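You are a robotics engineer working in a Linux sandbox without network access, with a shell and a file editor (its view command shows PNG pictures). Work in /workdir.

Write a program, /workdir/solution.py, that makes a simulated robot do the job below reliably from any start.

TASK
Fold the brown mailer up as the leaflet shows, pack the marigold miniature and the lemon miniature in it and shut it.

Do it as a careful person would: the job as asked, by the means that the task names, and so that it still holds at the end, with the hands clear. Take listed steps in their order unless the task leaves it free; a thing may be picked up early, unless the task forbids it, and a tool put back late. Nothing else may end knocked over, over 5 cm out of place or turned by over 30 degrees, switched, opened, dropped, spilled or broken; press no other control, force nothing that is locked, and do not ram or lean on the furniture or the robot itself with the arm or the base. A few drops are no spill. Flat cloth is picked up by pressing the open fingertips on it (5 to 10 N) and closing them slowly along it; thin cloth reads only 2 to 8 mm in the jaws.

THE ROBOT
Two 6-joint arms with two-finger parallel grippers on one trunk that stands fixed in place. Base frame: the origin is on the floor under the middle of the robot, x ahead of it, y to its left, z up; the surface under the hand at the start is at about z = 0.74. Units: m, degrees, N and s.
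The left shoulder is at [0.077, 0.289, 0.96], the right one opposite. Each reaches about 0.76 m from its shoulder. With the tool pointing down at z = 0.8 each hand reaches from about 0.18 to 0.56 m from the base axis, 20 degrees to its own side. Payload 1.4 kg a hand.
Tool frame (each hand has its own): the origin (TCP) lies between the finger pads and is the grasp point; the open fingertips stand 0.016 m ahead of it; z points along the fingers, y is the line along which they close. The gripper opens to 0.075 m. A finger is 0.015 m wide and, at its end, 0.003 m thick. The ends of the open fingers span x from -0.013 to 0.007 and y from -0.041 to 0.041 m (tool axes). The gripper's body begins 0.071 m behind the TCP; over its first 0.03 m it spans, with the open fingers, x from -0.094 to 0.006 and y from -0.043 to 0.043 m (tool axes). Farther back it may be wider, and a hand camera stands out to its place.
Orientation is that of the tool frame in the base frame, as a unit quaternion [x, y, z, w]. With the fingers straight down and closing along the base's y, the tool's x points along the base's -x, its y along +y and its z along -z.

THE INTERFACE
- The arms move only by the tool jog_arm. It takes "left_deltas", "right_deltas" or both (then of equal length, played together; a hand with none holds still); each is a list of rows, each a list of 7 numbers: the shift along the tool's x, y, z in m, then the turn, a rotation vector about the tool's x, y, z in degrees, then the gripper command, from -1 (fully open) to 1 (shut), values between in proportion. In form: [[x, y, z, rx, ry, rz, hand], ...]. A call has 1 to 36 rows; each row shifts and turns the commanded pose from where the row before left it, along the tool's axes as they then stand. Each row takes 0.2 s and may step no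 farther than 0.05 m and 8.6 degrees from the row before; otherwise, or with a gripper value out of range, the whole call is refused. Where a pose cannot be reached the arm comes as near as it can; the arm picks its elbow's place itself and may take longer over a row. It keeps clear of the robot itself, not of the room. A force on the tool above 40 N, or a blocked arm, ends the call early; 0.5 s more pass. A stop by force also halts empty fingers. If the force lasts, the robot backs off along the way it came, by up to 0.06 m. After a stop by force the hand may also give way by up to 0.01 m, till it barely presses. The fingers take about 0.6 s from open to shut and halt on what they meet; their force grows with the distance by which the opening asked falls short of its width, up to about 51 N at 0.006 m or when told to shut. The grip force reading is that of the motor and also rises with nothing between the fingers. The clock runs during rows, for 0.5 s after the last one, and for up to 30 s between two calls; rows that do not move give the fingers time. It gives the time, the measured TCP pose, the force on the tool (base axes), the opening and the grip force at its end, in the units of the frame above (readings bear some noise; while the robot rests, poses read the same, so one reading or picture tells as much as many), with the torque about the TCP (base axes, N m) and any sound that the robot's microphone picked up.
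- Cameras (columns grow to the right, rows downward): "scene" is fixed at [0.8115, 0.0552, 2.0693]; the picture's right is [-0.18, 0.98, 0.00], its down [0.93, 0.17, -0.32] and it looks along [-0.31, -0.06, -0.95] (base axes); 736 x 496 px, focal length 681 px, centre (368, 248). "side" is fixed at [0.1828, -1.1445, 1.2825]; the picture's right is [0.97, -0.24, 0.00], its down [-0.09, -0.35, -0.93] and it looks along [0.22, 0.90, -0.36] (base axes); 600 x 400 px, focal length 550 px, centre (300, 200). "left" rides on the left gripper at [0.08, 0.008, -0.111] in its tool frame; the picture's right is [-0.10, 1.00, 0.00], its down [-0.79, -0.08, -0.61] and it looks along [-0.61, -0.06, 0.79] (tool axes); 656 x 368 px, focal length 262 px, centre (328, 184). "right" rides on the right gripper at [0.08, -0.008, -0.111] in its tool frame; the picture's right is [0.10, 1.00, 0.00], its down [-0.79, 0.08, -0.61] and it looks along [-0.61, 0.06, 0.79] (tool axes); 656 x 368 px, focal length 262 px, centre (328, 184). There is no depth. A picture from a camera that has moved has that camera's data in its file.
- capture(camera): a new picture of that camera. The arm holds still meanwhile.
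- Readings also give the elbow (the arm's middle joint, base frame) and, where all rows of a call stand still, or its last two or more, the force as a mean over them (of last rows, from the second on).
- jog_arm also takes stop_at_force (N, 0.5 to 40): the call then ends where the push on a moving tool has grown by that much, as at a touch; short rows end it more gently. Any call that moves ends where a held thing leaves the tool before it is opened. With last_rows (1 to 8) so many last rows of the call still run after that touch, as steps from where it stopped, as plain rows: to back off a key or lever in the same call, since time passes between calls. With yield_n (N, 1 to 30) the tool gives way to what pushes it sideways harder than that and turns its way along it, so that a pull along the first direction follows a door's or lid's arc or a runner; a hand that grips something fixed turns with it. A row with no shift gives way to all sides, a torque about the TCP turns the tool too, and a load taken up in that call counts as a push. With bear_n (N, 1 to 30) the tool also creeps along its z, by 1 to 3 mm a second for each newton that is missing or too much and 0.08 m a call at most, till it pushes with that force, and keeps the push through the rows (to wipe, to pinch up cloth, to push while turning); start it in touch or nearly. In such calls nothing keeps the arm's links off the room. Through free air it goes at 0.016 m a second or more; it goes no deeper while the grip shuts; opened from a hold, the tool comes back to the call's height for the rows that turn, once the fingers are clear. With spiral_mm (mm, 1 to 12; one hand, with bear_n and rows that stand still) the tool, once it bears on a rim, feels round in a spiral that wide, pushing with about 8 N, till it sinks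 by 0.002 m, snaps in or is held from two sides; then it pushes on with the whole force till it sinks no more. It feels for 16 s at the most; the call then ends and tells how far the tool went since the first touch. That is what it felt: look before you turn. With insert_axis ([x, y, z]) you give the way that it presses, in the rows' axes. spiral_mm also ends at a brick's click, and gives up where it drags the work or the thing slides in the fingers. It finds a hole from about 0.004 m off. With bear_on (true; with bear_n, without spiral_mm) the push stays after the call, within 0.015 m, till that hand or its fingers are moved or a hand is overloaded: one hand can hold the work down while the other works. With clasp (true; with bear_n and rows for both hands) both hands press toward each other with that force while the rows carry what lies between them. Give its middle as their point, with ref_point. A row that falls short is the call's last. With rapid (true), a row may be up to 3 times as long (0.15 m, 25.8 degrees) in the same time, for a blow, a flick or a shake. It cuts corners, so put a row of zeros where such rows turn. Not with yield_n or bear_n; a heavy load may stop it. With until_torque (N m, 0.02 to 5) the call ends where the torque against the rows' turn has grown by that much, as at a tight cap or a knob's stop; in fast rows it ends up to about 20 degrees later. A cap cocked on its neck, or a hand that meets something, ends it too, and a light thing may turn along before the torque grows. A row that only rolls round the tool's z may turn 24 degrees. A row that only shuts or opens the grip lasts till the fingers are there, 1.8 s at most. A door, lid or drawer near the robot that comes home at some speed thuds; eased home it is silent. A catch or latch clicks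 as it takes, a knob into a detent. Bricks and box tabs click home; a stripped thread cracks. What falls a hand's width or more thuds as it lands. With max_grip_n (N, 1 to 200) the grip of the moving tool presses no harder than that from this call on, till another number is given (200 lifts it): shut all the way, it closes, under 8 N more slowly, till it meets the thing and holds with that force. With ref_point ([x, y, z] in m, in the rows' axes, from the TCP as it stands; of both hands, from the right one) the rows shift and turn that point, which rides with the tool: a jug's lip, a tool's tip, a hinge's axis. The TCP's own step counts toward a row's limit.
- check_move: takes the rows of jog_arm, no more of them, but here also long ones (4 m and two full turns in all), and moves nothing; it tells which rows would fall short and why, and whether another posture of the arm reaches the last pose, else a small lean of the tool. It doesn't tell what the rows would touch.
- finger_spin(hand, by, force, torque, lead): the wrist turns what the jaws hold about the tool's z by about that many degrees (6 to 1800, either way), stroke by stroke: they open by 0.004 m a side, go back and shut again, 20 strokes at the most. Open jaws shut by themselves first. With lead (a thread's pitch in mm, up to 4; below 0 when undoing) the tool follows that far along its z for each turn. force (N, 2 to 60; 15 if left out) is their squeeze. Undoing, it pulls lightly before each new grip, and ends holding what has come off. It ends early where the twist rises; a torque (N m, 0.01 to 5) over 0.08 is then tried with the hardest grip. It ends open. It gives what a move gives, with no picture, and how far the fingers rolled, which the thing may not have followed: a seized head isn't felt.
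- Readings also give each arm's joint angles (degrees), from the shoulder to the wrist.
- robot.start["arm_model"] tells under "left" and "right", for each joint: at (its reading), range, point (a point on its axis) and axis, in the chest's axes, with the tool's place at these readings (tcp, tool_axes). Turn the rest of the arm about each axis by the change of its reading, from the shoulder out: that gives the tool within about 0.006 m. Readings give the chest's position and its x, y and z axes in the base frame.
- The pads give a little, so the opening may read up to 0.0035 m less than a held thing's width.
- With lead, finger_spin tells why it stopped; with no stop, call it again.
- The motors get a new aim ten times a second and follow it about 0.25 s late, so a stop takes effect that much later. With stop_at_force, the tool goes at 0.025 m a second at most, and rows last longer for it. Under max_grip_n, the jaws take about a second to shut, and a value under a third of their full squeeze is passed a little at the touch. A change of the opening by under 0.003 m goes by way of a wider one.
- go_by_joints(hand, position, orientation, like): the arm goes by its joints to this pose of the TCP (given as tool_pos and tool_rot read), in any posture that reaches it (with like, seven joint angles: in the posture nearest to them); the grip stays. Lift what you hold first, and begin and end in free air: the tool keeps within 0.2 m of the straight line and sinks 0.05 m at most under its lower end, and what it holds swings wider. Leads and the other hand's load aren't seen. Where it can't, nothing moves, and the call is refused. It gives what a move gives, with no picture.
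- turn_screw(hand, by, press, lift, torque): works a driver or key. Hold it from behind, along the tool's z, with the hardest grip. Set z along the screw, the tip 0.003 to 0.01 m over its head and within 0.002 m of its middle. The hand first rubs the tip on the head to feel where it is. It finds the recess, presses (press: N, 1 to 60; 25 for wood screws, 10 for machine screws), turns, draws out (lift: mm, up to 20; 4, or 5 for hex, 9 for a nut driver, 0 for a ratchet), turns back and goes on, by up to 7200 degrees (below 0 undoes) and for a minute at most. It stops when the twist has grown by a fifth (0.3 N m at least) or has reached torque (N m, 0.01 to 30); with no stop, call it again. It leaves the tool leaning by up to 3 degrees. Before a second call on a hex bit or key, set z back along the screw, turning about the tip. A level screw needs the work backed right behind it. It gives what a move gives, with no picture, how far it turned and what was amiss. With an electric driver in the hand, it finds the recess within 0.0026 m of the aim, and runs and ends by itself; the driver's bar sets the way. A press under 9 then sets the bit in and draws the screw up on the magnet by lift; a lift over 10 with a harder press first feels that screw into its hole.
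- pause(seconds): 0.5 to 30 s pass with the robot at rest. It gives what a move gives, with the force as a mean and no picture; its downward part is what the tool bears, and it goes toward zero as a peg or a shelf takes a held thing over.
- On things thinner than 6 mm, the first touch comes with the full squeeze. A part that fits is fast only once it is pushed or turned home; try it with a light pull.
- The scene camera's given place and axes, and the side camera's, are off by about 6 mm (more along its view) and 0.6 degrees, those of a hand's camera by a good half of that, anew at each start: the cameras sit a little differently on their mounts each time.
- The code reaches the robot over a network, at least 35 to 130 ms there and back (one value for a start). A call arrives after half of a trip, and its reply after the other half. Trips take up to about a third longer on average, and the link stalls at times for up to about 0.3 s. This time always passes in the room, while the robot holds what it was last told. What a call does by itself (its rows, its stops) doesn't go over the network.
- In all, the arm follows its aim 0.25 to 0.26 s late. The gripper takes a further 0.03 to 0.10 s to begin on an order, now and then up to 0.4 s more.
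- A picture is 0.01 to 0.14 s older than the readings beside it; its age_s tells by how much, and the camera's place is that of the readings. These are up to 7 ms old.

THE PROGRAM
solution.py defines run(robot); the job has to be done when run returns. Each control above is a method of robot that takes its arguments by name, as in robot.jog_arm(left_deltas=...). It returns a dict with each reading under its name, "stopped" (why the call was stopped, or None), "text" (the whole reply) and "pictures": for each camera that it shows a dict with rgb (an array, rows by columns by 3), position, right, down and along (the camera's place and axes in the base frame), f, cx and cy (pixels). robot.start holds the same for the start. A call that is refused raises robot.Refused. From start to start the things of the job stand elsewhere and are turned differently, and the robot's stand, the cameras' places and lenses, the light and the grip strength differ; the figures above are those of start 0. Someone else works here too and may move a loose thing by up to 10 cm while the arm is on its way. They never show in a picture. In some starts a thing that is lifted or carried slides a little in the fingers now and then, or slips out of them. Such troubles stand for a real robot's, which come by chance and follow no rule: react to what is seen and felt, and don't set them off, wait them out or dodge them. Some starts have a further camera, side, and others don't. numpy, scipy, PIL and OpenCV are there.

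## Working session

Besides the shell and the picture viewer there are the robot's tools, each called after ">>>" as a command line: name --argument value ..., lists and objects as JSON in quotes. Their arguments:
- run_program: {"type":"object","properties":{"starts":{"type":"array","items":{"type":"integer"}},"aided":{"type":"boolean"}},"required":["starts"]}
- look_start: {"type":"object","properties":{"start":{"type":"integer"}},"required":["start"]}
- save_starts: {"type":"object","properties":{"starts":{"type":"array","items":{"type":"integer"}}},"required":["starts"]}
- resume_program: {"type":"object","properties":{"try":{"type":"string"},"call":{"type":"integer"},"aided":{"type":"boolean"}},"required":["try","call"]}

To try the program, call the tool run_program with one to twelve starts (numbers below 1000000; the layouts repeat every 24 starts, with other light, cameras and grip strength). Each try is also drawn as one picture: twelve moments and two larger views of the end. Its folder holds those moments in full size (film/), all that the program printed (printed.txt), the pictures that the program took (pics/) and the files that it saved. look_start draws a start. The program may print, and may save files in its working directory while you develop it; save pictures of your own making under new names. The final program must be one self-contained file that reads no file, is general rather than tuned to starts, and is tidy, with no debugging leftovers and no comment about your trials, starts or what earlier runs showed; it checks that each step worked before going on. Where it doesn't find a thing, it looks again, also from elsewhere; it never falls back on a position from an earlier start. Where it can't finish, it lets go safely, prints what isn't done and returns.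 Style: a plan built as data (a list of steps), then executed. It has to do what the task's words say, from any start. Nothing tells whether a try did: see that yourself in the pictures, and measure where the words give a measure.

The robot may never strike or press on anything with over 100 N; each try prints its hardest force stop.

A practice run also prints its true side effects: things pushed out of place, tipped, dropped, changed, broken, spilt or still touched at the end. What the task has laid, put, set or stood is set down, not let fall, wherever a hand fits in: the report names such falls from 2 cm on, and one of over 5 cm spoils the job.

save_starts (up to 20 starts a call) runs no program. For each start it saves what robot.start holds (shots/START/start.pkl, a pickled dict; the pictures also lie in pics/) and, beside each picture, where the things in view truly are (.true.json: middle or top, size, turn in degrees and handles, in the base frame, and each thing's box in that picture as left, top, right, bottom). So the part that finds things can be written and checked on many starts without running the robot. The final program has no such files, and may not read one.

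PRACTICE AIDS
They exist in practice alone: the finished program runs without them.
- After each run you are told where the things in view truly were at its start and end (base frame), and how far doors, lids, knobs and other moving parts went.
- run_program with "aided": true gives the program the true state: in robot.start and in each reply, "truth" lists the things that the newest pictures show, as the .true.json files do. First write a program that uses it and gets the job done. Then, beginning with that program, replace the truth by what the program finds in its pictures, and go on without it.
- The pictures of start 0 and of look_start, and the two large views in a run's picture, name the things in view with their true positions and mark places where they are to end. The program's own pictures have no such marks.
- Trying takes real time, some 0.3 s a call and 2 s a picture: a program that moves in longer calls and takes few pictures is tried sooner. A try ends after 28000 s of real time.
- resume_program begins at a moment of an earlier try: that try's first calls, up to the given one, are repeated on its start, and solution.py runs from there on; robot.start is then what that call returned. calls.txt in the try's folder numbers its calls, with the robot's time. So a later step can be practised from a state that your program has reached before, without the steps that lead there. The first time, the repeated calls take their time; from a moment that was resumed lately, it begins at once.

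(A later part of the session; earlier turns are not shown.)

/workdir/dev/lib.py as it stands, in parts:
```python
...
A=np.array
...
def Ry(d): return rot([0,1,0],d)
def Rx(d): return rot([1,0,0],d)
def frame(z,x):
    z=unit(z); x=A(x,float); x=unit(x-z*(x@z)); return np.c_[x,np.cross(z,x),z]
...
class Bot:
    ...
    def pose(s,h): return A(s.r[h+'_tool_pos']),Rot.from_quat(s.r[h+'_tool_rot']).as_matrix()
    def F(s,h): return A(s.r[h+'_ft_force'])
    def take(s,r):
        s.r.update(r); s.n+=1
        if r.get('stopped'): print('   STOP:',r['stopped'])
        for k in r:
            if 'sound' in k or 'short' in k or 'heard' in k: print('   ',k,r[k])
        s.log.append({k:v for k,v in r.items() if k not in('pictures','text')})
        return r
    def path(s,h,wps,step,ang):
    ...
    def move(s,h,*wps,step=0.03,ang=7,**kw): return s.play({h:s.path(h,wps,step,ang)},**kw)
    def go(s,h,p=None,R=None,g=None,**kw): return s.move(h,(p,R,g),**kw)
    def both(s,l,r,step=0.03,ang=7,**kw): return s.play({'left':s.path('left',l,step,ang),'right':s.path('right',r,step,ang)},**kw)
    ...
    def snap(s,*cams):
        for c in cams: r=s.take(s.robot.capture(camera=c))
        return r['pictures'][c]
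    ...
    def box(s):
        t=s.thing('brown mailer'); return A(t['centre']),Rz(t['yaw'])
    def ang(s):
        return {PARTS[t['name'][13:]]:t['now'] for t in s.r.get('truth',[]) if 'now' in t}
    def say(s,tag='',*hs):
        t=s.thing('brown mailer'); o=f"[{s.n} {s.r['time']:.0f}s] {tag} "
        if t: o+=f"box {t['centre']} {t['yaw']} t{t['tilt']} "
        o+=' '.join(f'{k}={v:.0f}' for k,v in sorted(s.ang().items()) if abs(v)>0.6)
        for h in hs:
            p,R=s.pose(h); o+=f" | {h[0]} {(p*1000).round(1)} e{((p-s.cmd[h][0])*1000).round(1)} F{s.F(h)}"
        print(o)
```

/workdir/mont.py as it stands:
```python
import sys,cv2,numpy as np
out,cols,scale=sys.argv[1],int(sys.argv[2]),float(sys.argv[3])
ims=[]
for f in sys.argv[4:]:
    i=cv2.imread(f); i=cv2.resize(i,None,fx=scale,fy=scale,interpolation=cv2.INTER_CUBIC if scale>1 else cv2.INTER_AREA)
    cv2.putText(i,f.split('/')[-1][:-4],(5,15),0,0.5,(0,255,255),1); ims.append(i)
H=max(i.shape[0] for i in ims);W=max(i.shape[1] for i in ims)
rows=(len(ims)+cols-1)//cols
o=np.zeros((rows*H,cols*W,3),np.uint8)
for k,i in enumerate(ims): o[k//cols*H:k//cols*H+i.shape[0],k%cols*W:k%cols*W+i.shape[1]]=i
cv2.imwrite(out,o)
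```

>>> run_program --starts '[0]' --aided true

```text
start 0: the program ran to its end; ended at 39 s after 46 calls; force stops 0; side effects: mailer is still touched; picture: runs/004_start0/film.png
truly, at the start (base frame, m): brown mailer middle [0.407, 0.022, 0.741], turned -76.0 degrees; marigold miniature middle [0.483, 0.322, 0.748], turned -43.0 degrees; brown mailer inside top [0.411, 0.023, 0.742], turned -76.0 degrees; lemon miniature middle [0.482, -0.346, 0.748], turned 129.0 degrees; brown mailer left front ear middle [0.304, 0.111, 0.741], turned to -0.0 degrees (shut 90.0, open 0.0); brown mailer left outer wall middle [0.379, 0.136, 0.741], turned to -0.0 degrees (shut 90.0, open 0.0); brown mailer left wall top middle [0.372, 0.165, 0.741], turned to 0.0 degrees (shut 90.0, open 0.0); brown mailer left inner wall middle [0.365, 0.193, 0.741], turned to 0.0 degrees (shut 90.0, open 0.0); brown mailer front wall middle [0.329, 0.002, 0.741], turned to 0.0 degrees (shut 90.0, open 0.0); brown mailer left back ear middle [0.457, 0.149, 0.741], turned to 0.0 degrees (shut 90.0, open 0.0); brown mailer back wall middle [0.485, 0.041, 0.741], turned to -0.0 degrees (shut 90.0, open 0.0); brown mailer right front ear middle [0.358, -0.106, 0.741], turned to -0.0 degrees (shut 90.0, open 0.0); brown mailer left lid wing middle [0.539, 0.16, 0.741], turned to 0.0 degrees (shut 90.0, open 0.0); brown mailer right outer wall middle [0.436, -0.093, 0.741], turned to -0.0 degrees (shut 90.0, open 0.0); brown mailer lid middle [0.562, 0.061, 0.741], turned to -0.0 degrees (shut 90.0, open 0.0); brown mailer right wall top middle [0.443, -0.121, 0.741], turned to 0.0 degrees (shut 90.0, open 0.0)
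truly, at the end (base frame, m): brown mailer middle [0.407, 0.022, 0.741], turned -76.0 degrees; marigold miniature middle [0.483, 0.322, 0.748], turned -43.0 degrees; brown mailer inside top [0.411, 0.023, 0.742], turned -76.0 degrees; lemon miniature middle [0.482, -0.346, 0.748], turned 129.0 degrees; brown mailer right inner wall middle [0.45, -0.149, 0.741], turned to -0.0 degrees (shut 90.0, open 0.0); brown mailer right wall top middle [0.443, -0.121, 0.741], turned to -0.0 degrees (shut 90.0, open 0.0); brown mailer left outer wall middle [0.379, 0.136, 0.741], turned to 0.0 degrees (shut 90.0, open 0.0); brown mailer right outer wall middle [0.436, -0.093, 0.741], turned to 0.0 degrees (shut 90.0, open 0.0); brown mailer back wall middle [0.485, 0.041, 0.741], turned to 0.0 degrees (shut 90.0, open 0.0); brown mailer left back ear middle [0.457, 0.149, 0.741], turned to 0.0 degrees (shut 90.0, open 0.0); brown mailer front wall middle [0.329, 0.002, 0.741], turned to 0.0 degrees (shut 90.0, open 0.0); brown mailer left wall top middle [0.372, 0.165, 0.741], turned to -0.0 degrees (shut 90.0, open 0.0); brown mailer left front ear middle [0.304, 0.111, 0.741], turned to 0.0 degrees (shut 90.0, open 0.0); brown mailer right front ear middle [0.358, -0.106, 0.741], turned to -0.0 degrees (shut 90.0, open 0.0); brown mailer right back ear middle [0.511, -0.067, 0.741], turned to 0.0 degrees (shut 90.0, open 0.0); brown mailer left inner wall middle [0.365, 0.193, 0.741], turned to -0.0 degrees (shut 90.0, open 0.0)
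truly, parts that move: brown mailer left front ear turns from 90 (shut) to 0 (open) degrees: -0 at the start, -0 to -0 on the way, 0 at the end; brown mailer left outer wall turns from 90 (shut) to 0 (open) degrees: -0 at the start, -0 to -0 on the way, 0 at the end; brown mailer left wall top turns from 90 (shut) to 0 (open) degrees: 0 at the start, 0 to 0 on the way, -0 at the end; brown mailer left inner wall turns from 90 (shut) to 0 (open) degrees: 0 at the start, 0 to 0 on the way, -0 at the end; brown mailer front wall turns from 90 (shut) to 0 (open) degrees: 0 at the start, 0 to 0 on the way, 0 at the end; brown mailer left back ear turns from 90 (shut) to 0 (open) degrees: 0 at the start, 0 to 0 on the way, 0 at the end; brown mailer back wall turns from 90 (shut) to 0 (open) degrees: -0 at the start, -0 to -0 on the way, 0 at the end; brown mailer right front ear turns from 90 (shut) to 0 (open) degrees: -0 at the start, -0 to -0 on the way, -0 at the end
 19s] z40 box [0.407, 0.022, 0.741] -76.0 t0  | r [ 459.1 -197.1  782.6] e[-2.3 -0.8  2.6] F[ 0.1 -0.3  1.9]
[17 20s] z30 box [0.407, 0.022, 0.741] -76.0 t0  | r [ 459.7 -196.8  771.6] e[-1.7 -0.5  1.6] F[-0.3 -0.1  2.7]
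[18 21s] z25 box [0.407, 0.022, 0.741] -76.0 t0  | r [ 460.3 -197.1  766.5] e[-1.1 -0.8  1.5] F[-6.2 -0.5  2.2]
[19 22s] z20 box [0.407, 0.022, 0.741] -76.0 t0  | r [ 461.1 -196.8  761.8] e[-0.3 -0.5  1.8] F[0.  0.9 2.2]
[20 23s] z17 box [0.407, 0.022, 0.741] -76.0 t0  | r [ 460.9 -197.2  758.6] e[-0.5 -0.9  1.6] F[-1.1  0.   2.8]
[21 24s] z14 box [0.407, 0.022, 0.741] -76.0 t0  | r [ 461.1 -196.8  756.5] e[-0.3 -0.5  2.5] F[-1.3 -0.4  3.7]
[22 24s] z11 box [0.407, 0.022, 0.741] -76.0 t0  | r [ 461.  -196.6  754.8] e[-0.4 -0.3  3.8] F[-1.  -0.9  5.6]
[23 25s] z8 box [0.407, 0.022, 0.741] -76.0 t0  | r [ 460.8 -196.5  754.1] e[-0.6 -0.2  6.1] F[ 0.7 -1.2  9.7]
[27 27s] u220 box [0.407, 0.022, 0.741] -76.0 t0  | r [ 460.5 -195.2  754.5] e[ 0.3 -3.7  4.5] F[ 8.8 -4.3  7.8]
[28 27s] u215 box [0.407, 0.022, 0.741] -76.0 t0  | r [ 460.3 -194.2  754.7] e[ 1.3 -7.6  4.7] F[ 8.1 -6.5  9.1]
[29 28s] u210 box [0.407, 0.022, 0.741] -76.0 t0  | r [ 460.1 -193.3  754.4] e[  2.3 -11.5   4.4] F[ 7.9 -7.7 12.2]
[30 29s] u205 box [0.407, 0.022, 0.741] -76.0 t0  | r [ 459.9 -192.3  754.4] e[  3.3 -15.4   4.4] F[ 7.8 -8.7 13.3]
[31 30s] u200 box [0.407, 0.022, 0.741] -76.0 t0  | r [ 459.6 -191.3  754.1] e[  4.2 -19.2   4.1] F[  9.4 -10.6  13.3]
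[32 31s] u197 box [0.407, 0.022, 0.741] -76.0 t0  | r [ 459.3 -190.8  753.9] e[  4.6 -21.7   3.9] F[  9.4 -10.8  15.9]
[33 32s] u194 box [0.407, 0.022, 0.741] -76.0 t0  | r [ 459.1 -190.2  754.1] e[  5.2 -24.    4.1] F[  8.5 -12.2  15.8]
[37 33s] z14 box [0.407, 0.022, 0.741] -76.0 t0  | r [ 459.3 -190.3  754.7] e[  5.7 -25.2   0.7] F[  8.  -12.   11.7]
[38 34s] z18 box [0.407, 0.022, 0.741] -76.0 t0  | r [ 456.  -175.2  756.4] e[  2.6 -11.3  -1.6] F[ 0.5 -3.7  3.1]
[39 35s] z22 box [0.407, 0.022, 0.741] -76.0 t0  | r [ 455.7 -174.5  757.2] e[  2.6 -11.8  -4.8] F[ 7.4 -4.6 -0.5]
[40 36s] z26 box [0.407, 0.022, 0.741] -76.0 t0  | r [ 452.9 -163.1  762.6] e[ 0.1 -1.5 -3.4] F[ 7.6  0.5 -1.9]
[41 36s] z30 box [0.407, 0.022, 0.741] -76.0 t0  | r [ 452.6 -162.2  765.3] e[ 0.1 -1.8 -4.7] F[ 0.5 -0.8 -4. ]
[42 37s] z35 box [0.407, 0.022, 0.741] -76.0 t0  | r [ 452.5 -160.4  770.8] e[ 0.4 -1.4 -4.2] F[-0.2 -0.7 -3.7]
[43 38s] z40 box [0.407, 0.022, 0.741] -76.0 t0  | r [ 452.  -158.9  775.5] e[ 0.2 -1.4 -4.5] F[ 1.  -0.5 -3. ]
```

```bash
cd /workdir; head -16 runs/004_start0/printed.txt; P=runs/004_start0/pics; python3 mont.py v/a.jpg 3 0.8 $P/0[1-9]*_right.png $P/0[1-9]*_side.png
```

```text
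[3 6s] above box [0.407, 0.022, 0.741] -76.0 t0  | l [398.6  53.  799.9] e[-1.1  1.9 -0.1] F[-5.7  4.2  1.3]
[4 7s] z40 box [0.407, 0.022, 0.741] -76.0 t0  | l [397.6  53.  781.3] e[-2.1  1.9  1.3] F[-0.4 -0.3  1.9]
[5 8s] z30 box [0.407, 0.022, 0.741] -76.0 t0  | l [399.5  52.1 771.9] e[-0.2  1.   1.9] F[-0.5  0.3  2.7]
[6 9s] z25 box [0.407, 0.022, 0.741] -76.0 t0  | l [400.1  51.9 766.6] e[0.4 0.8 1.6] F[-2.  -0.3  2.7]
[7 10s] z20 box [0.407, 0.022, 0.741] -76.0 t0  | l [399.4  51.6 762.3] e[-0.3  0.5  2.3] F[0.2 0.2 5.4]
[8 11s] z17 box [0.407, 0.022, 0.741] -76.0 t0  | l [399.6  52.1 761.5] e[-0.1  1.   4.5] F[-0.3 -0.6  8.5]
[9 12s] z14 box [0.407, 0.022, 0.741] -76.0 t0  | l [399.5  52.4 760.6] e[-0.2  1.3  6.6] F[ 0.1  1.2 12.9]
[10 12s] z11 box [0.407, 0.022, 0.741] -76.0 t0  | l [399.2  52.  760. ] e[-0.5  0.9  9. ] F[-0.2 -0.3 17.8]
[11 13s] z8 box [0.407, 0.022, 0.741] -76.0 t0  | l [398.6  51.7 758.7] e[-1.1  0.6 10.7] F[-1.8  2.6 22.8]
[12 14s] z5 box [0.407, 0.022, 0.741] -76.0 t0  | l [398.3  51.6 758. ] e[-1.4  0.5 13. ] F[-1.5  1.8 27.6]
[13 15s] z2 box [0.407, 0.022, 0.741] -76.0 t0  | l [396.6  52.9 756. ] e[-3.1  1.8 14. ] F[-1.6  1.7 30.6]
[14 16s] z-1 box [0.407, 0.022, 0.741] -76.0 t0  | l [395.4  53.5 753.8] e[-4.3  2.4 14.8] F[-0.4  1.9 31.7]
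(array([ 7.33  , 56.5994, 74.3276, 51.4938, 70.1411, -7.0939]), np.float64(36.50620964101894))
[15 19s] above box [0.407, 0.022, 0.741] -76.0 t0  | r [ 463.6 -197.2  799.6] e[ 2.2 -0.9 -0.4] F[-8.6 -0.8  0.6]
[16 19s] z40 box [0.407, 0.022, 0.741] -76.0 t0  | r [ 459.1 -197.1  782.6] e[-2.3 -0.8  2.6] F[ 0.1 -0.3  1.9]
[17 20s] z30 box [0.407, 0.022, 0.741] -76.0 t0  | r [ 459.7 -196.8  771.6] e[-1.7 -0.5  1.6] F[-0.3 -0.1  2.7]
```

View /workdir/v/a.jpg

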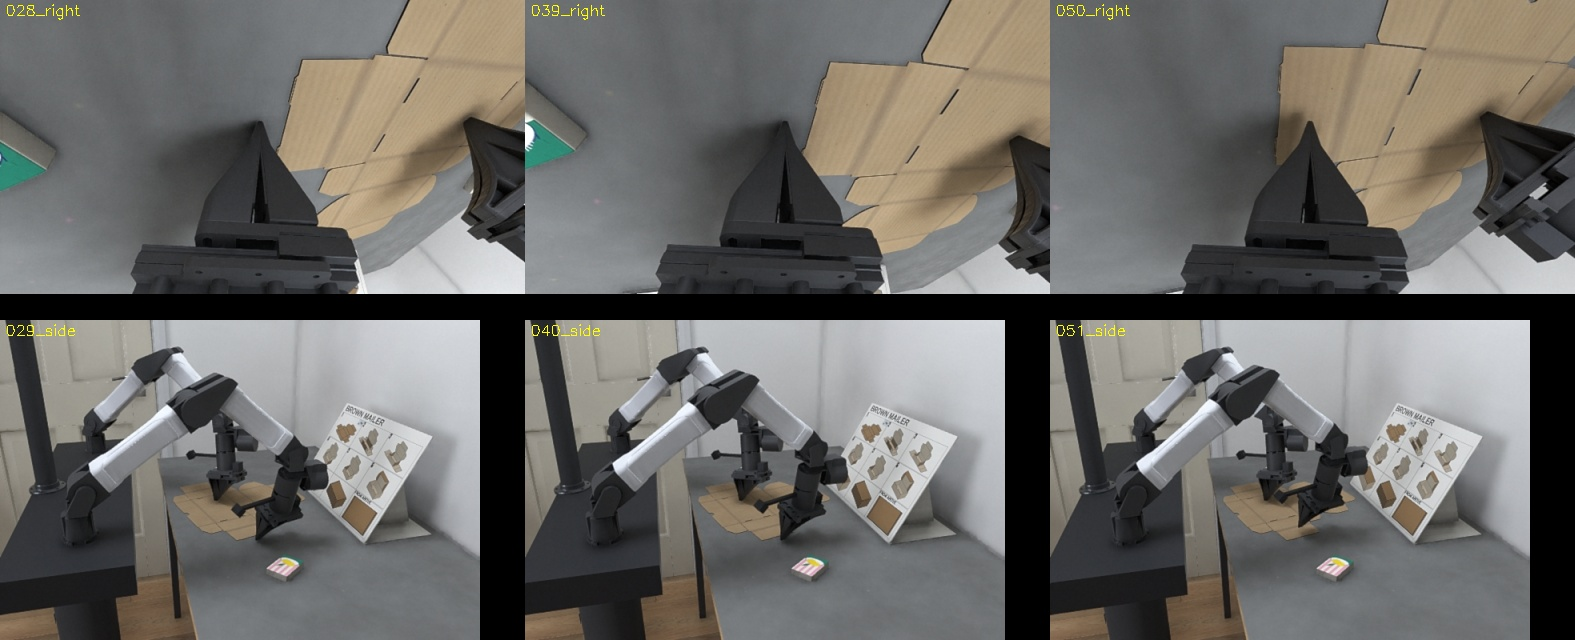

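```bash
cd /workdir; cat > solution.py <<'E'
import sys; sys.path.insert(0,'/workdir/dev')
from lib import *
def run(robot):
    b=Bot(robot)
    D=frame([0,0,-1],[-1,0,0])
    b.both([([0.3,0.4,0.95],D,1)],[([0.3,-0.4,0.95],D,-1)])
    b.snap('scene'); c,B=b.box(); c[2]=0.74
    W=lambda u,v,z:c+B@A([u,v,z])/1000
    RL=frame([0.1,-0.25,-1],[-0.7,0.7,0])
    b.move('left',(W(-30,0,60),RL),(W(-30,0,30),),(W(-30,0,13),)); b.say('hold','left')
    def RR(be): return frame(B@A([-np.sin(np.radians(be)),0,-np.cos(np.radians(be))]),B@[0,-1,0])
    def tip(u,v,z,be,op=75):
        R=RR(be); s=np.sign(R[:,1]@B[:,0])
        return W(u,v,z)-R@A([0,s*op/2,16])/1000,R
    b.go('right',*tip(212,0,40,10)); b.say('above','right')
    for z in (15,6,3,1,-1,-3,-5):
        b.go('right',*tip(212,0,z,10)); b.say(f'z{z}','right')
        if b.F('right')[2]>4: break
    z0=z
    b.snap('right')
    for u in (205,200,195,190,185,180):
        b.go('right',*tip(u,0,z0,10)); b.say(f'u{u}','right')
    b.snap('right')
    for z in (2,4,6,8,10,14,18,22,26,30):
        b.go('right',*tip(180,0,z0+z,10)); b.say(f'z{z}','right')
    b.snap('right','side','scene')
E
```

```text
(no output)
```

>>> run_program --starts '[0]' --aided true

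```text
start 0: the program ran to its end; ended at 29 s after 31 calls; force stops 0; side effects: mailer is still touched; picture: runs/005_start0/film.png
truly, at the start (base frame, m): brown mailer middle [0.407, 0.022, 0.741], turned -76.0 degrees; marigold miniature middle [0.483, 0.322, 0.748], turned -43.0 degrees; brown mailer inside top [0.411, 0.023, 0.742], turned -76.0 degrees; lemon miniature middle [0.482, -0.346, 0.748], turned 129.0 degrees; brown mailer left front ear middle [0.304, 0.111, 0.741], turned to -0.0 degrees (shut 90.0, open 0.0); brown mailer left outer wall middle [0.379, 0.136, 0.741], turned to -0.0 degrees (shut 90.0, open 0.0); brown mailer left wall top middle [0.372, 0.165, 0.741], turned to 0.0 degrees (shut 90.0, open 0.0); brown mailer left inner wall middle [0.365, 0.193, 0.741], turned to 0.0 degrees (shut 90.0, open 0.0); brown mailer front wall middle [0.329, 0.002, 0.741], turned to 0.0 degrees (shut 90.0, open 0.0); brown mailer left back ear middle [0.457, 0.149, 0.741], turned to 0.0 degrees (shut 90.0, open 0.0); brown mailer back wall middle [0.485, 0.041, 0.741], turned to -0.0 degrees (shut 90.0, open 0.0); brown mailer right front ear middle [0.358, -0.106, 0.741], turned to -0.0 degrees (shut 90.0, open 0.0); brown mailer left lid wing middle [0.539, 0.16, 0.741], turned to 0.0 degrees (shut 90.0, open 0.0); brown mailer right outer wall middle [0.436, -0.093, 0.741], turned to -0.0 degrees (shut 90.0, open 0.0); brown mailer lid middle [0.562, 0.061, 0.741], turned to -0.0 degrees (shut 90.0, open 0.0); brown mailer right wall top middle [0.443, -0.121, 0.741], turned to 0.0 degrees (shut 90.0, open 0.0)
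truly, at the end (base frame, m): brown mailer middle [0.407, 0.022, 0.741], turned -76.0 degrees; marigold miniature middle [0.483, 0.322, 0.748], turned -43.0 degrees; brown mailer inside top [0.411, 0.023, 0.742], turned -76.0 degrees; lemon miniature middle [0.482, -0.346, 0.748], turned 129.0 degrees; brown mailer right wall top middle [0.443, -0.121, 0.741], turned to 0.0 degrees (shut 90.0, open 0.0); brown mailer right inner wall middle [0.45, -0.149, 0.741], turned to 0.2 degrees (shut 90.0, open 0.0); brown mailer right outer wall middle [0.436, -0.092, 0.741], turned to 0.1 degrees (shut 90.0, open 0.0); brown mailer left outer wall middle [0.379, 0.136, 0.741], turned to 0.0 degrees (shut 90.0, open 0.0); brown mailer back wall middle [0.485, 0.041, 0.741], turned to 0.0 degrees (shut 90.0, open 0.0); brown mailer left back ear middle [0.457, 0.149, 0.741], turned to 0.0 degrees (shut 90.0, open 0.0); brown mailer right front ear middle [0.358, -0.106, 0.741], turned to -0.0 degrees (shut 90.0, open 0.0); brown mailer right back ear middle [0.511, -0.067, 0.741], turned to 0.0 degrees (shut 90.0, open 0.0); brown mailer left wall top middle [0.372, 0.165, 0.741], turned to -0.0 degrees (shut 90.0, open 0.0); brown mailer front wall middle [0.329, 0.003, 0.741], turned to 0.0 degrees (shut 90.0, open 0.0); brown mailer left front ear middle [0.304, 0.111, 0.741], turned to 0.0 degrees (shut 90.0, open 0.0); brown mailer left inner wall middle [0.365, 0.193, 0.741], turned to -0.0 degrees (shut 90.0, open 0.0)
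truly, parts that move: brown mailer left front ear turns from 90 (shut) to 0 (open) degrees: -0 at the start, -0 to -0 on the way, 0 at the end; brown mailer left outer wall turns from 90 (shut) to 0 (open) degrees: -0 at the start, -0 to -0 on the way, 0 at the end; brown mailer left wall top turns from 90 (shut) to 0 (open) degrees: 0 at the start, 0 to 0 on the way, -0 at the end; brown mailer left inner wall turns from 90 (shut) to 0 (open) degrees: 0 at the start, 0 to 0 on the way, -0 at the end; brown mailer front wall turns from 90 (shut) to 0 (open) degrees: 0 at the start, 0 to 0 on the way, 0 at the end; brown mailer left back ear turns from 90 (shut) to 0 (open) degrees: 0 at the start, 0 to 0 on the way, 0 at the end; brown mailer back wall turns from 90 (shut) to 0 (open) degrees: -0 at the start, -0 to -0 on the way, 0 at the end; brown mailer right front ear turns from 90 (shut) to 0 (open) degrees: -0 at the start, -0 to -0 on the way, -0 at the end
.741] -76.0 t0  | r [ 448.1 -152.2  780.2] e[-1.9 -1.6  2.9] F[ 0.3 -0.3  2. ]
[6 11s] z6 box [0.407, 0.022, 0.741] -76.0 t0  | r [ 449.2 -151.5  770.6] e[-0.8 -0.9  2.3] F[-0.2 -0.4  2.7]
[7 12s] z3 box [0.407, 0.022, 0.741] -76.0 t0  | r [ 449.6 -151.2  767.1] e[-0.4 -0.6  1.8] F[-5.  -1.6  2.4]
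[8 13s] z1 box [0.407, 0.022, 0.741] -76.0 t0  | r [ 449.9 -151.1  765.1] e[-0.1 -0.5  1.8] F[-0.4  0.4  2.3]
[9 14s] z-1 box [0.407, 0.022, 0.741] -76.0 t0  | r [ 450.2 -150.7  763.3] e[ 0.2 -0.1  2. ] F[-0.4 -0.5  2.5]
[10 15s] z-3 box [0.407, 0.022, 0.741] -76.0 t0  | r [ 450.1 -150.9  762. ] e[ 0.1 -0.3  2.7] F[-1.2 -1.2  6.4]
[12 16s] u205 box [0.407, 0.022, 0.741] -76.0 t0  | r [ 449.3 -148.7  761.5] e[ 1.  -4.9  2.2] F[ 4.2 -1.   5.4]
[13 17s] u200 box [0.407, 0.022, 0.741] -76.0 t0  | r [ 448.8 -147.   760.8] e[ 1.7 -8.1  1.5] F[ 2.3 -3.7  5. ]
[14 18s] u195 box [0.407, 0.022, 0.741] -76.0 t0  | r [ 447.5 -142.9  760.8] e[ 1.6 -8.8  1.5] F[-0.2 -5.2  4.4]
[15 18s] u190 box [0.407, 0.022, 0.741] -76.0 t0  | r [ 446.5 -139.8  760.8] e[  1.8 -10.6   1.5] F[ 0.2 -5.1  6. ]
[16 19s] u185 box [0.407, 0.022, 0.741] -76.0 t0  | r [ 445.1 -135.3  760.6] e[  1.6 -10.9   1.3] F[-5.1 -5.3  2.3]
[17 20s] u180 box [0.407, 0.022, 0.741] -76.0 t0  | r [ 444.5 -133.4  760.1] e[  2.2 -13.9   0.8] F[-6.1 -9.1  4.5]
[19 21s] z2 box [0.407, 0.022, 0.741] -76.0 t0  | r [ 444.6 -133.5  760.5] e[  2.3 -14.   -0.8] F[-2.9 -7.   1.6]
[20 22s] z4 box [0.407, 0.022, 0.741] -76.0 t0  | r [ 444.7 -133.7  760.6] e[  2.4 -14.2  -2.7] F[-3.5 -7.6  1.5]
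[21 23s] z6 box [0.407, 0.022, 0.741] -76.0 t0  | r [ 444.9 -133.5  761.3] e[  2.6 -14.   -4. ] F[-1.6 -5.3 -2. ]
[22 24s] z8 box [0.407, 0.022, 0.741] -76.0 t0  | r [ 445.2 -133.5  762.2] e[  2.9 -14.   -5.1] F[-1.2 -6.1 -2.4]
[23 24s] z10 box [0.407, 0.022, 0.741] -76.0 t0 ro=1 | r [ 445.1 -133.4  763.4] e[  2.8 -13.9  -5.9] F[ 2.1 -4.8 -3.4]
[24 25s] z14 box [0.407, 0.022, 0.741] -76.0 t0 ro=2 rt=1 | r [ 445.  -133.4  767.1] e[  2.7 -13.9  -6.2] F[ 1.7 -4.6 -3.3]
[25 26s] z18 box [0.407, 0.022, 0.741] -76.0 t0 ri=3 ro=2 rt=3 | r [ 444.9 -133.   772.1] e[  2.6 -13.5  -5.2] F[ 8.1 -2.4 -2.3]
[26 27s] z22 box [0.407, 0.022, 0.741] -76.0 t0 ri=5 ro=2 rt=5 | r [ 444.8 -132.7  775.2] e[  2.5 -13.2  -6.1] F[ 4.8 -3.9 -2.5]
[27 28s] z26 box [0.407, 0.022, 0.741] -76.0 t0  | r [ 442.8 -124.3  780.8] e[ 0.5 -4.8 -4.5] F[ 1.4  0.4 -3.5]
[28 29s] z30 box [0.407, 0.022, 0.741] -76.0 t0  | r [ 442.8 -120.7  784.8] e[ 0.5 -1.2 -4.5] F[ 1.2 -0.3 -3.1]
```

```bash
cd /workdir; cat > solution.py <<'E'
import sys; sys.path.insert(0,'/workdir/dev')
from lib import *
def run(robot):
    b=Bot(robot)
    D=frame([0,0,-1],[-1,0,0])
    b.both([([0.3,0.4,0.95],D,1)],[([0.3,-0.4,0.95],D,-1)])
    b.snap('scene'); c,B=b.box(); c[2]=0.74
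    W=lambda u,v,z:c+B@A([u,v,z])/1000
    RL=frame([0.1,-0.25,-1],[-0.7,0.7,0])
    b.move('left',(W(-30,0,60),RL),(W(-30,0,30),),(W(-30,0,11),))
    # close looks at the right finger
    b.move('right',(W(110,-20,70),frame([0,0,-1],[-0.5,-0.8,0]),1)); b.snap('left')
    b.move('right',(W(200,0,70),D,-1))
    out=[]
    for be,ga,op in ((2,0,75),(-5,0,0),(-15,0,0),(5,20,75),(5,-20,75),(25,0,75),(45,0,75)):
        R=B@Ry(be)@Rx(ga)@frame([0,0,-1],[0,-1,0]); s=np.sign(R[:,1]@B[:,0]); g=1-2*op/75
        tip=lambda u,z:(W(u,0,z)-R@A([0,s*op/2,16])/1000,R,g)
        b.move('right',tip(214,30),tip(214,10))
        for z in np.arange(6,-14,-1.5):
            b.go('right',*tip(214,z))
            if b.F('right')[2]>4.5: break
        z0=z; o=f'be{be} ga{ga} op{op} z0={z0} '
        b.move('right',tip(180,z0+0.5),step=0.005)
        def st():
            a=b.ang(); return '(%.0f %.0f %.0f ey%.0f) '%(a.get('ro',-99),a.get('rt',-99),a.get('ri',-99),1000*(b.pose('right')[0]-b.cmd['right'][0])[1])
        o+=st()
        b.move('right',tip(180,z0+14),step=0.005); o+=st()
        b.take(robot.pause(seconds=2)); o+=st()
        b.move('right',tip(180,z0+24),step=0.005); o+=st()
        b.move('right',tip(220,z0+24)); o+=st()
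        print(o)
    b.snap('side')
E
```

```text
(no output)
```

>>> run_program --starts '[0,24,48]' --aided true

```text
start 0: the program ran to its end; ended at 132 s after 111 calls; force stops 0; side effects: mailer is still touched; picture: runs/006_start0/film.png
truly, at the start (base frame, m): brown mailer middle [0.407, 0.022, 0.741], turned -76.0 degrees; marigold miniature middle [0.483, 0.322, 0.748], turned -43.0 degrees; brown mailer inside top [0.411, 0.023, 0.742], turned -76.0 degrees; lemon miniature middle [0.482, -0.346, 0.748], turned 129.0 degrees; brown mailer left front ear middle [0.304, 0.111, 0.741], turned to -0.0 degrees (shut 90.0, open 0.0); brown mailer left outer wall middle [0.379, 0.136, 0.741], turned to -0.0 degrees (shut 90.0, open 0.0); brown mailer left wall top middle [0.372, 0.165, 0.741], turned to 0.0 degrees (shut 90.0, open 0.0); brown mailer left inner wall middle [0.365, 0.193, 0.741], turned to 0.0 degrees (shut 90.0, open 0.0); brown mailer front wall middle [0.329, 0.002, 0.741], turned to 0.0 degrees (shut 90.0, open 0.0); brown mailer left back ear middle [0.457, 0.149, 0.741], turned to 0.0 degrees (shut 90.0, open 0.0); brown mailer back wall middle [0.485, 0.041, 0.741], turned to -0.0 degrees (shut 90.0, open 0.0); brown mailer right front ear middle [0.358, -0.106, 0.741], turned to -0.0 degrees (shut 90.0, open 0.0); brown mailer left lid wing middle [0.539, 0.16, 0.741], turned to 0.0 degrees (shut 90.0, open 0.0); brown mailer right outer wall middle [0.436, -0.093, 0.741], turned to -0.0 degrees (shut 90.0, open 0.0); brown mailer lid middle [0.562, 0.061, 0.741], turned to -0.0 degrees (shut 90.0, open 0.0); brown mailer right wall top middle [0.443, -0.121, 0.741], turned to 0.0 degrees (shut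 90.0, open 0.0)
truly, at the end (base frame, m): brown mailer middle [0.407, 0.022, 0.741], turned -76.0 degrees; marigold miniature middle [0.483, 0.322, 0.748], turned -43.0 degrees; brown mailer inside top [0.411, 0.023, 0.742], turned -76.0 degrees; lemon miniature middle [0.482, -0.346, 0.748], turned 129.0 degrees; brown mailer left outer wall middle [0.379, 0.136, 0.741], turned to 0.0 degrees (shut 90.0, open 0.0); brown mailer right inner wall middle [0.45, -0.149, 0.741], turned to 0.0 degrees (shut 90.0, open 0.0); brown mailer back wall middle [0.485, 0.041, 0.741], turned to 0.0 degrees (shut 90.0, open 0.0); brown mailer right wall top middle [0.443, -0.121, 0.741], turned to -0.0 degrees (shut 90.0, open 0.0); brown mailer left back ear middle [0.457, 0.149, 0.741], turned to 0.0 degrees (shut 90.0, open 0.0); brown mailer left wall top middle [0.371, 0.165, 0.741], turned to -0.0 degrees (shut 90.0, open 0.0); brown mailer front wall middle [0.329, 0.002, 0.741], turned to 0.0 degrees (shut 90.0, open 0.0); brown mailer left front ear middle [0.303, 0.111, 0.741], turned to 0.0 degrees (shut 90.0, open 0.0); brown mailer right outer wall middle [0.436, -0.093, 0.741], turned to 0.0 degrees (shut 90.0, open 0.0); brown mailer left inner wall middle [0.364, 0.193, 0.741], turned to -0.0 degrees (shut 90.0, open 0.0); brown mailer right front ear middle [0.358, -0.106, 0.741], turned to -0.0 degrees (shut 90.0, open 0.0); brown mailer right back ear middle [0.511, -0.068, 0.741], turned to 0.0 degrees (shut 90.0, open 0.0)
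truly, parts that move: brown mailer left front ear turns from 90 (shut) to 0 (open) degrees: -0 at the start, -0 to -0 on the way, 0 at the end; brown mailer left outer wall turns from 90 (shut) to 0 (open) degrees: -0 at the start, -0 to -0 on the way, 0 at the end; brown mailer left wall top turns from 90 (shut) to 0 (open) degrees: 0 at the start, 0 to 0 on the way, -0 at the end; brown mailer left inner wall turns from 90 (shut) to 0 (open) degrees: 0 at the start, 0 to 0 on the way, -0 at the end; brown mailer front wall turns from 90 (shut) to 0 (open) degrees: 0 at the start, 0 to 0 on the way, 0 at the end; brown mailer left back ear turns from 90 (shut) to 0 (open) degrees: 0 at the start, 0 to 0 on the way, 0 at the end; brown mailer back wall turns from 90 (shut) to 0 (open) degrees: -0 at the start, -0 to -0 on the way, 0 at the end; brown mailer right front ear turns from 90 (shut) to 0 (open) degrees: -0 at the start, -0 to -0 on the way, -0 at the end
be2 ga0 op75 z0=-7.5 (-0 0 0 ey-21) (-0 0 0 ey-13) (-0 0 0 ey-12) (-0 0 0 ey-12) (-0 0 0 ey-10) 
be-5 ga0 op0 z0=-7.5 (-0 0 0 ey-20) (2 2 2 ey-20) (2 2 2 ey-20) (4 4 4 ey-19) (0 0 1 ey-12) 
be-15 ga0 op0 z0=-7.5 (0 1 1 ey-21) (1 3 3 ey-20) (1 4 4 ey-20) (4 5 5 ey-19) (0 0 0 ey-12) 
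be5 ga20 op75 z0=-4.5 (-0 0 0 ey-18) (3 2 1 ey-17) (3 2 2 ey-17) (0 1 1 ey-13) (0 1 1 ey-11) 
   UNREACHABLE right (np.float64(-12.14189318369084), 5) [ 0.4554 -0.1493  0.7882] [ 18.  86.  14. 100.  84.   2.]
   UNREACHABLE right (np.float64(-9.52799776461579), 0) [ 0.4554 -0.1493  0.7642] [18. 88. 14. 98. 84.  2.]
   UNREACHABLE right (np.float64(-9.364295364430461), 0) [ 0.4554 -0.1493  0.7627] [18. 89. 14. 97. 84.  2.]
   UNREACHABLE right (np.float64(-9.200569606567797), 0) [ 0.4554 -0.1493  0.7612] [18. 89. 14. 97. 84.  2.]
   UNREACHABLE right (np.float64(-9.036823160399123), 0) [ 0.4554 -0.1493  0.7597] [18. 89. 14. 97. 84.  2.]
   UNREACHABLE right (np.float64(-8.873058697322136), 0) [ 0.4554 -0.1493  0.7582] [18. 89. 14. 97. 84.  2.]
   UNREACHABLE right (np.float64(-8.709278890499917), 0) [ 0.4554 -0.1493  0.7567] [18. 89. 14. 97. 84.  2.]
   UNREACHABLE right (np.float64(-8.545486414599381), 0) [ 0.4554 -0.1493  0.7552] [18. 89. 14. 97. 84.  2.]
   UNREACHABLE right (np.float64(-8.409599298468295), 0) [ 0.4554 -0.1493  0.7537] [18. 90. 14. 96. 84.  2.]
   UNREACHABLE right (np.float64(-11.510605353293846), 6) [ 0.4471 -0.1164  0.7542] [22. 89. 14. 96. 83.  6.]
   UNREACHABLE right (np.float64(-11.805334921760835), 2) [ 0.4471 -0.1164  0.7677] [22. 88. 14. 98. 83.  6.]
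   UNREACHABLE right (np.float64(-12.24592716948758), 1) [ 0.4471 -0.1164  0.7777] [22. 87. 14. 99. 83.  6.]
   UNREACHABLE right (np.float64(-11.064154120575665), 1) [ 0.4568 -0.1552  0.7777] [18. 87. 14. 99. 84.  2.]
be5 ga-20 op75 z0=-4.5 (0 1 1 ey-19) (3 1 1 ey-18) (3 1 1 ey-18) (6 4 3 ey-18) (0 1 1 ey-11) 
be25 ga0 op75 z0=-6.0 (0 1 1 ey-36) (-0 0 1 ey-15) (-0 0 1 ey-13) (-0 0 1 ey-13) (-0 0 1 ey-12) 
be45 ga0 op75 z0=-3.0 (-0 0 1 ey-24) (0 -0 0 ey-13) (0 -0 0 ey-12) (0 -0 0 ey-13) (0 -0 0 ey-11)

start 24: the program ran to its end; ended at 130 s after 120 calls; force stops 0; side effects: mailer is still touched; picture: runs/006_start24/film.png
truly, at the start (base frame, m): brown mailer middle [0.407, 0.022, 0.741], turned -76.0 degrees; marigold miniature middle [0.483, 0.322, 0.748], turned -43.0 degrees; brown mailer inside top [0.411, 0.023, 0.742], turned -76.0 degrees; lemon miniature middle [0.482, -0.346, 0.748], turned 129.0 degrees; brown mailer right front ear middle [0.358, -0.106, 0.741], turned to -0.0 degrees (shut 90.0, open 0.0); brown mailer front wall middle [0.329, 0.002, 0.741], turned to 0.0 degrees (shut 90.0, open 0.0); brown mailer right outer wall middle [0.436, -0.093, 0.741], turned to -0.0 degrees (shut 90.0, open 0.0); brown mailer right wall top middle [0.443, -0.121, 0.741], turned to 0.0 degrees (shut 90.0, open 0.0); brown mailer right inner wall middle [0.45, -0.149, 0.741], turned to 0.0 degrees (shut 90.0, open 0.0); brown mailer right back ear middle [0.511, -0.067, 0.741], turned to 0.0 degrees (shut 90.0, open 0.0); brown mailer left front ear middle [0.304, 0.111, 0.741], turned to -0.0 degrees (shut 90.0, open 0.0); brown mailer back wall middle [0.485, 0.041, 0.741], turned to -0.0 degrees (shut 90.0, open 0.0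); brown mailer left outer wall middle [0.379, 0.136, 0.741], turned to -0.0 degrees (shut 90.0, open 0.0); brown mailer left wall top middle [0.372, 0.165, 0.741], turned to 0.0 degrees (shut 90.0, open 0.0); brown mailer right lid wing middle [0.589, -0.038, 0.741], turned to 0.0 degrees (shut 90.0, open 0.0); brown mailer left back ear middle [0.457, 0.149, 0.741], turned to 0.0 degrees (shut 90.0, open 0.0)
truly, at the end (base frame, m): brown mailer middle [0.407, 0.022, 0.741], turned -76.0 degrees; marigold miniature middle [0.483, 0.322, 0.748], turned -43.0 degrees; brown mailer inside top [0.411, 0.023, 0.742], turned -76.0 degrees; lemon miniature middle [0.482, -0.346, 0.748], turned 129.0 degrees; brown mailer left outer wall middle [0.379, 0.136, 0.741], turned to 0.0 degrees (shut 90.0, open 0.0); brown mailer right inner wall middle [0.45, -0.149, 0.741], turned to 0.0 degrees (shut 90.0, open 0.0); brown mailer back wall middle [0.485, 0.041, 0.741], turned to 0.0 degrees (shut 90.0, open 0.0); brown mailer right wall top middle [0.443, -0.121, 0.741], turned to -0.0 degrees (shut 90.0, open 0.0); brown mailer left back ear middle [0.457, 0.149, 0.741], turned to 0.0 degrees (shut 90.0, open 0.0); brown mailer left wall top middle [0.372, 0.165, 0.741], turned to -0.0 degrees (shut 90.0, open 0.0); brown mailer front wall middle [0.329, 0.002, 0.741], turned to 0.0 degrees (shut 90.0, open 0.0); brown mailer left front ear middle [0.304, 0.111, 0.741], turned to 0.0 degrees (shut 90.0, open 0.0); brown mailer right outer wall middle [0.436, -0.093, 0.741], turned to 0.0 degrees (shut 90.0, open 0.0); brown mailer left inner wall middle [0.365, 0.193, 0.741], turned to -0.0 degrees (shut 90.0, open 0.0); brown mailer right front ear middle [0.358, -0.106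, 0.741], turned to -0.0 degrees (shut 90.0, open 0.0); brown mailer right back ear middle [0.511, -0.068, 0.741], turned to 0.0 degrees (shut 90.0, open 0.0)
truly, parts that move: brown mailer right front ear turns from 90 (shut) to 0 (open) degrees: -0 at the start, -0 to -0 on the way, -0 at the end; brown mailer front wall turns from 90 (shut) to 0 (open) degrees: 0 at the start, 0 to 0 on the way, 0 at the end; brown mailer right outer wall turns from 90 (shut) to 0 (open) degrees: -0 at the start, -0 to 5.1 on the way, 0 at the end; brown mailer right wall top turns from 90 (shut) to 0 (open) degrees: 0 at the start, 0 to 4.7 on the way, -0 at the end; brown mailer right inner wall turns from 90 (shut) to 0 (open) degrees: 0 at the start, 0 to 4.5 on the way, 0 at the end; brown mailer right back ear turns from 90 (shut) to 0 (open) degrees: 0 at the start, 0 to 0 on the way, 0 at the end; brown mailer left front ear turns from 90 (shut) to 0 (open) degrees: -0 at the start, -0 to -0 on the way, 0 at the end; brown mailer back wall turns from 90 (shut) to 0 (open) degrees: -0 at the start, -0 to -0 on the way, 0 at the end
be2 ga0 op75 z0=-9.0 (-0 0 0 ey-23) (0 0 0 ey-15) (0 0 0 ey-14) (0 0 0 ey-14) (0 0 0 ey-13) 
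be-5 ga0 op0 z0=-10.5 (0 0 0 ey-26) (1 1 1 ey-21) (1 1 1 ey-21) (4 4 4 ey-20) (0 1 1 ey-15) 
be-15 ga0 op0 z0=-9.0 (0 1 1 ey-21) (2 2 2 ey-21) (2 3 3 ey-21) (5 5 4 ey-20) (0 0 1 ey-14) 
be5 ga20 op75 z0=-6.0 (-0 0 1 ey-21) (3 1 1 ey-18) (3 1 1 ey-17) (-0 1 1 ey-14) (-0 1 1 ey-14) 
   UNREACHABLE right (np.float64(-12.14189318369084), 5) [ 0.4554 -0.1493  0.7882] [ 18.  86.  14. 100.  84.   2.]
   UNREACHABLE right (np.float64(-9.52799776461579), 0) [ 0.4554 -0.1493  0.7642] [18. 88. 14. 98. 84.  2.]
   UNREACHABLE right (np.float64(-9.364295364430461), 0) [ 0.4554 -0.1493  0.7627] [18. 89. 14. 97. 84.  2.]
   UNREACHABLE right (np.float64(-9.200569606567797), 0) [ 0.4554 -0.1493  0.7612] [18. 89. 14. 97. 84.  2.]
   UNREACHABLE right (np.float64(-9.036823160399123), 0) [ 0.4554 -0.1493  0.7597] [18. 89. 14. 97. 84.  2.]
   UNREACHABLE right (np.float64(-8.873058697322136), 0) [ 0.4554 -0.1493  0.7582] [18. 89. 14. 97. 84.  2.]
   UNREACHABLE right (np.float64(-8.709278890499917), 0) [ 0.4554 -0.1493  0.7567] [18. 89. 14. 97. 84.  2.]
   UNREACHABLE right (np.float64(-8.545486414599381), 0) [ 0.4554 -0.1493  0.7552] [18. 89. 14. 97. 84.  2.]
   UNREACHABLE right (np.float64(-8.409599298468295), 0) [ 0.4554 -0.1493  0.7537] [18. 90. 14. 96. 84.  2.]
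   UNREACHABLE right (np.float64(-8.40002689211894), 0) [ 0.4554 -0.1493  0.7522] [18. 90. 14. 96. 84.  2.]
   UNREACHABLE right (np.float64(-11.499165243633813), 6) [ 0.4471 -0.1164  0.7527] [22. 90. 14. 96. 83.  6.]
   UNREACHABLE right (np.float64(-11.75554999188999), 2) [ 0.4471 -0.1164  0.7662] [22. 88. 14. 97. 83.  6.]
   UNREACHABLE right (np.float64(-12.167797342941377), 1) [ 0.4471 -0.1164  0.7762] [22. 87. 14. 98. 83.  6.]
   UNREACHABLE right (np.float64(-10.900679298309186), 1) [ 0.4568 -0.1552  0.7762] [18. 87. 14. 99. 84.  2.]
be5 ga-20 op75 z0=-6.0 (-0 1 1 ey-22) (3 1 1 ey-19) (3 2 1 ey-18) (5 4 3 ey-17) (0 1 1 ey-12) 
be25 ga0 op75 z0=-7.5 (0 1 1 ey-38) (-0 0 0 ey-14) (-0 0 0 ey-14) (-0 0 0 ey-14) (-0 0 0 ey-13) 
be45 ga0 op75 z0=-6.0 (-0 0 0 ey-33) (0 -0 0 ey-16) (0 -0 0 ey-16) (0 -0 0 ey-15) (0 -0 0 ey-14)

start 48: the program ran to its end; ended at 128 s after 115 calls; force stops 0; side effects: mailer is still touched; picture: runs/006_start48/film.png
truly, at the start (base frame, m): brown mailer middle [0.407, 0.022, 0.741], turned -76.0 degrees; marigold miniature middle [0.483, 0.322, 0.748], turned -43.0 degrees; brown mailer inside top [0.411, 0.023, 0.742], turned -76.0 degrees; lemon miniature middle [0.482, -0.346, 0.748], turned 129.0 degrees; brown mailer left front ear middle [0.304, 0.111, 0.741], turned to -0.0 degrees (shut 90.0, open 0.0); brown mailer right front ear middle [0.358, -0.106, 0.741], turned to -0.0 degrees (shut 90.0, open 0.0); brown mailer left outer wall middle [0.379, 0.136, 0.741], turned to -0.0 degrees (shut 90.0, open 0.0); brown mailer left wall top middle [0.372, 0.165, 0.741], turned to 0.0 degrees (shut 90.0, open 0.0); brown mailer left inner wall middle [0.365, 0.193, 0.741], turned to 0.0 degrees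 (shut 90.0, open 0.0); brown mailer front wall middle [0.329, 0.002, 0.741], turned to 0.0 degrees (shut 90.0, open 0.0); brown mailer right outer wall middle [0.436, -0.093, 0.741], turned to -0.0 degrees (shut 90.0, open 0.0); brown mailer right wall top middle [0.443, -0.121, 0.741], turned to 0.0 degrees (shut 90.0, open 0.0); brown mailer right inner wall middle [0.45, -0.149, 0.741], turned to 0.0 degrees (shut 90.0, open 0.0); brown mailer left back ear middle [0.457, 0.149, 0.741], turned to 0.0 degrees (shut 90.0, open 0.0); brown mailer back wall middle [0.485, 0.041, 0.741], turned to -0.0 degrees (shut 90.0, open 0.0); brown mailer right back ear middle [0.511, -0.067, 0.741], turned to 0.0 degrees (shut 90.0, open 0.0)
truly, at the end (base frame, m): brown mailer middle [0.407, 0.022, 0.741], turned -76.0 degrees; marigold miniature middle [0.483, 0.322, 0.748], turned -43.0 degrees; brown mailer inside top [0.411, 0.023, 0.742], turned -76.0 degrees; lemon miniature middle [0.482, -0.346, 0.748], turned 129.0 degrees; brown mailer left outer wall middle [0.379, 0.136, 0.741], turned to 0.0 degrees (shut 90.0, open 0.0); brown mailer right inner wall middle [0.45, -0.149, 0.741], turned to -0.1 degrees (shut 90.0, open 0.0); brown mailer right wall top middle [0.443, -0.121, 0.741], turned to -0.2 degrees (shut 90.0, open 0.0); brown mailer back wall middle [0.485, 0.041, 0.741], turned to 0.0 degrees (shut 90.0, open 0.0); brown mailer left back ear middle [0.457, 0.149, 0.741], turned to 0.0 degrees (shut 90.0, open 0.0); brown mailer left wall top middle [0.371, 0.165, 0.741], turned to -0.0 degrees (shut 90.0, open 0.0); brown mailer front wall middle [0.329, 0.002, 0.741], turned to 0.0 degrees (shut 90.0, open 0.0); brown mailer left front ear middle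 [0.304, 0.111, 0.741], turned to 0.0 degrees (shut 90.0, open 0.0); brown mailer right outer wall middle [0.436, -0.093, 0.741], turned to 0.1 degrees (shut 90.0, open 0.0); brown mailer left inner wall middle [0.364, 0.193, 0.741], turned to -0.0 degrees (shut 90.0, open 0.0); brown mailer right front ear middle [0.358, -0.106, 0.741], turned to -0.0 degrees (shut 90.0, open 0.0); brown mailer right back ear middle [0.511, -0.068, 0.741], turned to 0.0 degrees (shut 90.0, open 0.0)
truly, parts that move: brown mailer left front ear turns from 90 (shut) to 0 (open) degrees: -0 at the start, -0 to -0 on the way, 0 at the end; brown mailer right front ear turns from 90 (shut) to 0 (open) degrees: -0 at the start, -0 to -0 on the way, -0 at the end; brown mailer left outer wall turns from 90 (shut) to 0 (open) degrees: -0 at the start, -0 to -0 on the way, 0 at the end; brown mailer left wall top turns from 90 (shut) to 0 (open) degrees: 0 at the start, 0 to 0 on the way, -0 at the end; brown mailer left inner wall turns from 90 (shut) to 0 (open) degrees: 0 at the start, 0 to 0 on the way, -0 at the end; brown mailer front wall turns from 90 (shut) to 0 (open) degrees: 0 at the start, 0 to 0 on the way, 0 at the end; brown mailer right outer wall turns from 90 (shut) to 0 (open) degrees: -0 at the start, -0 to 5.7 on the way, 0.1 at the end; brown mailer right wall top turns from 90 (shut) to 0 (open) degrees: 0 at the start, -0.2 to 4.8 on the way, -0.2 at the end
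be2 ga0 op75 z0=-7.5 (-0 0 0 ey-18) (0 0 0 ey-12) (0 0 0 ey-12) (0 0 0 ey-12) (0 0 0 ey-11) 
be-5 ga0 op0 z0=-9.0 (0 0 0 ey-23) (2 2 1 ey-20) (2 2 2 ey-20) (4 4 4 ey-19) (0 1 1 ey-13) 
be-15 ga0 op0 z0=-9.0 (0 1 1 ey-21) (1 3 2 ey-20) (1 3 3 ey-20) (4 5 5 ey-19) (0 0 1 ey-13) 
be5 ga20 op75 z0=-6.0 (-0 0 0 ey-20) (3 1 1 ey-17) (3 1 1 ey-17) (6 3 3 ey-16) (0 1 1 ey-12) 
   UNREACHABLE right (np.float64(-12.14189318369084), 5) [ 0.4554 -0.1493  0.7882] [ 18.  86.  14. 100.  84.   2.]
   UNREACHABLE right (np.float64(-9.52799776461579), 0) [ 0.4554 -0.1493  0.7642] [18. 88. 14. 98. 84.  2.]
   UNREACHABLE right (np.float64(-9.364295364430461), 0) [ 0.4554 -0.1493  0.7627] [18. 89. 14. 97. 84.  2.]
   UNREACHABLE right (np.float64(-9.200569606567797), 0) [ 0.4554 -0.1493  0.7612] [18. 89. 14. 97. 84.  2.]
   UNREACHABLE right (np.float64(-9.036823160399123), 0) [ 0.4554 -0.1493  0.7597] [18. 89. 14. 97. 84.  2.]
   UNREACHABLE right (np.float64(-8.873058697322136), 0) [ 0.4554 -0.1493  0.7582] [18. 89. 14. 97. 84.  2.]
   UNREACHABLE right (np.float64(-8.709278890499917), 0) [ 0.4554 -0.1493  0.7567] [18. 89. 14. 97. 84.  2.]
   UNREACHABLE right (np.float64(-8.545486414599381), 0) [ 0.4554 -0.1493  0.7552] [18. 89. 14. 97. 84.  2.]
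   UNREACHABLE right (np.float64(-8.409599298468295), 0) [ 0.4554 -0.1493  0.7537] [18. 90. 14. 96. 84.  2.]
   UNREACHABLE right (np.float64(-11.510605353293846), 6) [ 0.4471 -0.1164  0.7542] [22. 89. 14. 96. 83.  6.]
   UNREACHABLE right (np.float64(-11.805334921760835), 2) [ 0.4471 -0.1164  0.7677] [22. 88. 14. 98. 83.  6.]
   UNREACHABLE right (np.float64(-12.24592716948758), 1) [ 0.4471 -0.1164  0.7777] [22. 87. 14. 99. 83.  6.]
   UNREACHABLE right (np.float64(-11.064154120575665), 1) [ 0.4568 -0.1552  0.7777] [18. 87. 14. 99. 84.  2.]
be5 ga-20 op75 z0=-4.5 (0 1 1 ey-19) (2 1 1 ey-18) (2 1 1 ey-18) (5 3 3 ey-18) (0 1 1 ey-12) 
be25 ga0 op75 z0=-6.0 (0 1 1 ey-37) (-0 1 1 ey-14) (-0 1 1 ey-13) (-0 1 1 ey-13) (-0 1 1 ey-12) 
be45 ga0 op75 z0=-4.5 (-0 1 1 ey-30) (0 -0 -0 ey-15) (0 -0 -0 ey-14) (0 -0 -0 ey-14) (0 -0 -0 ey-11)
```

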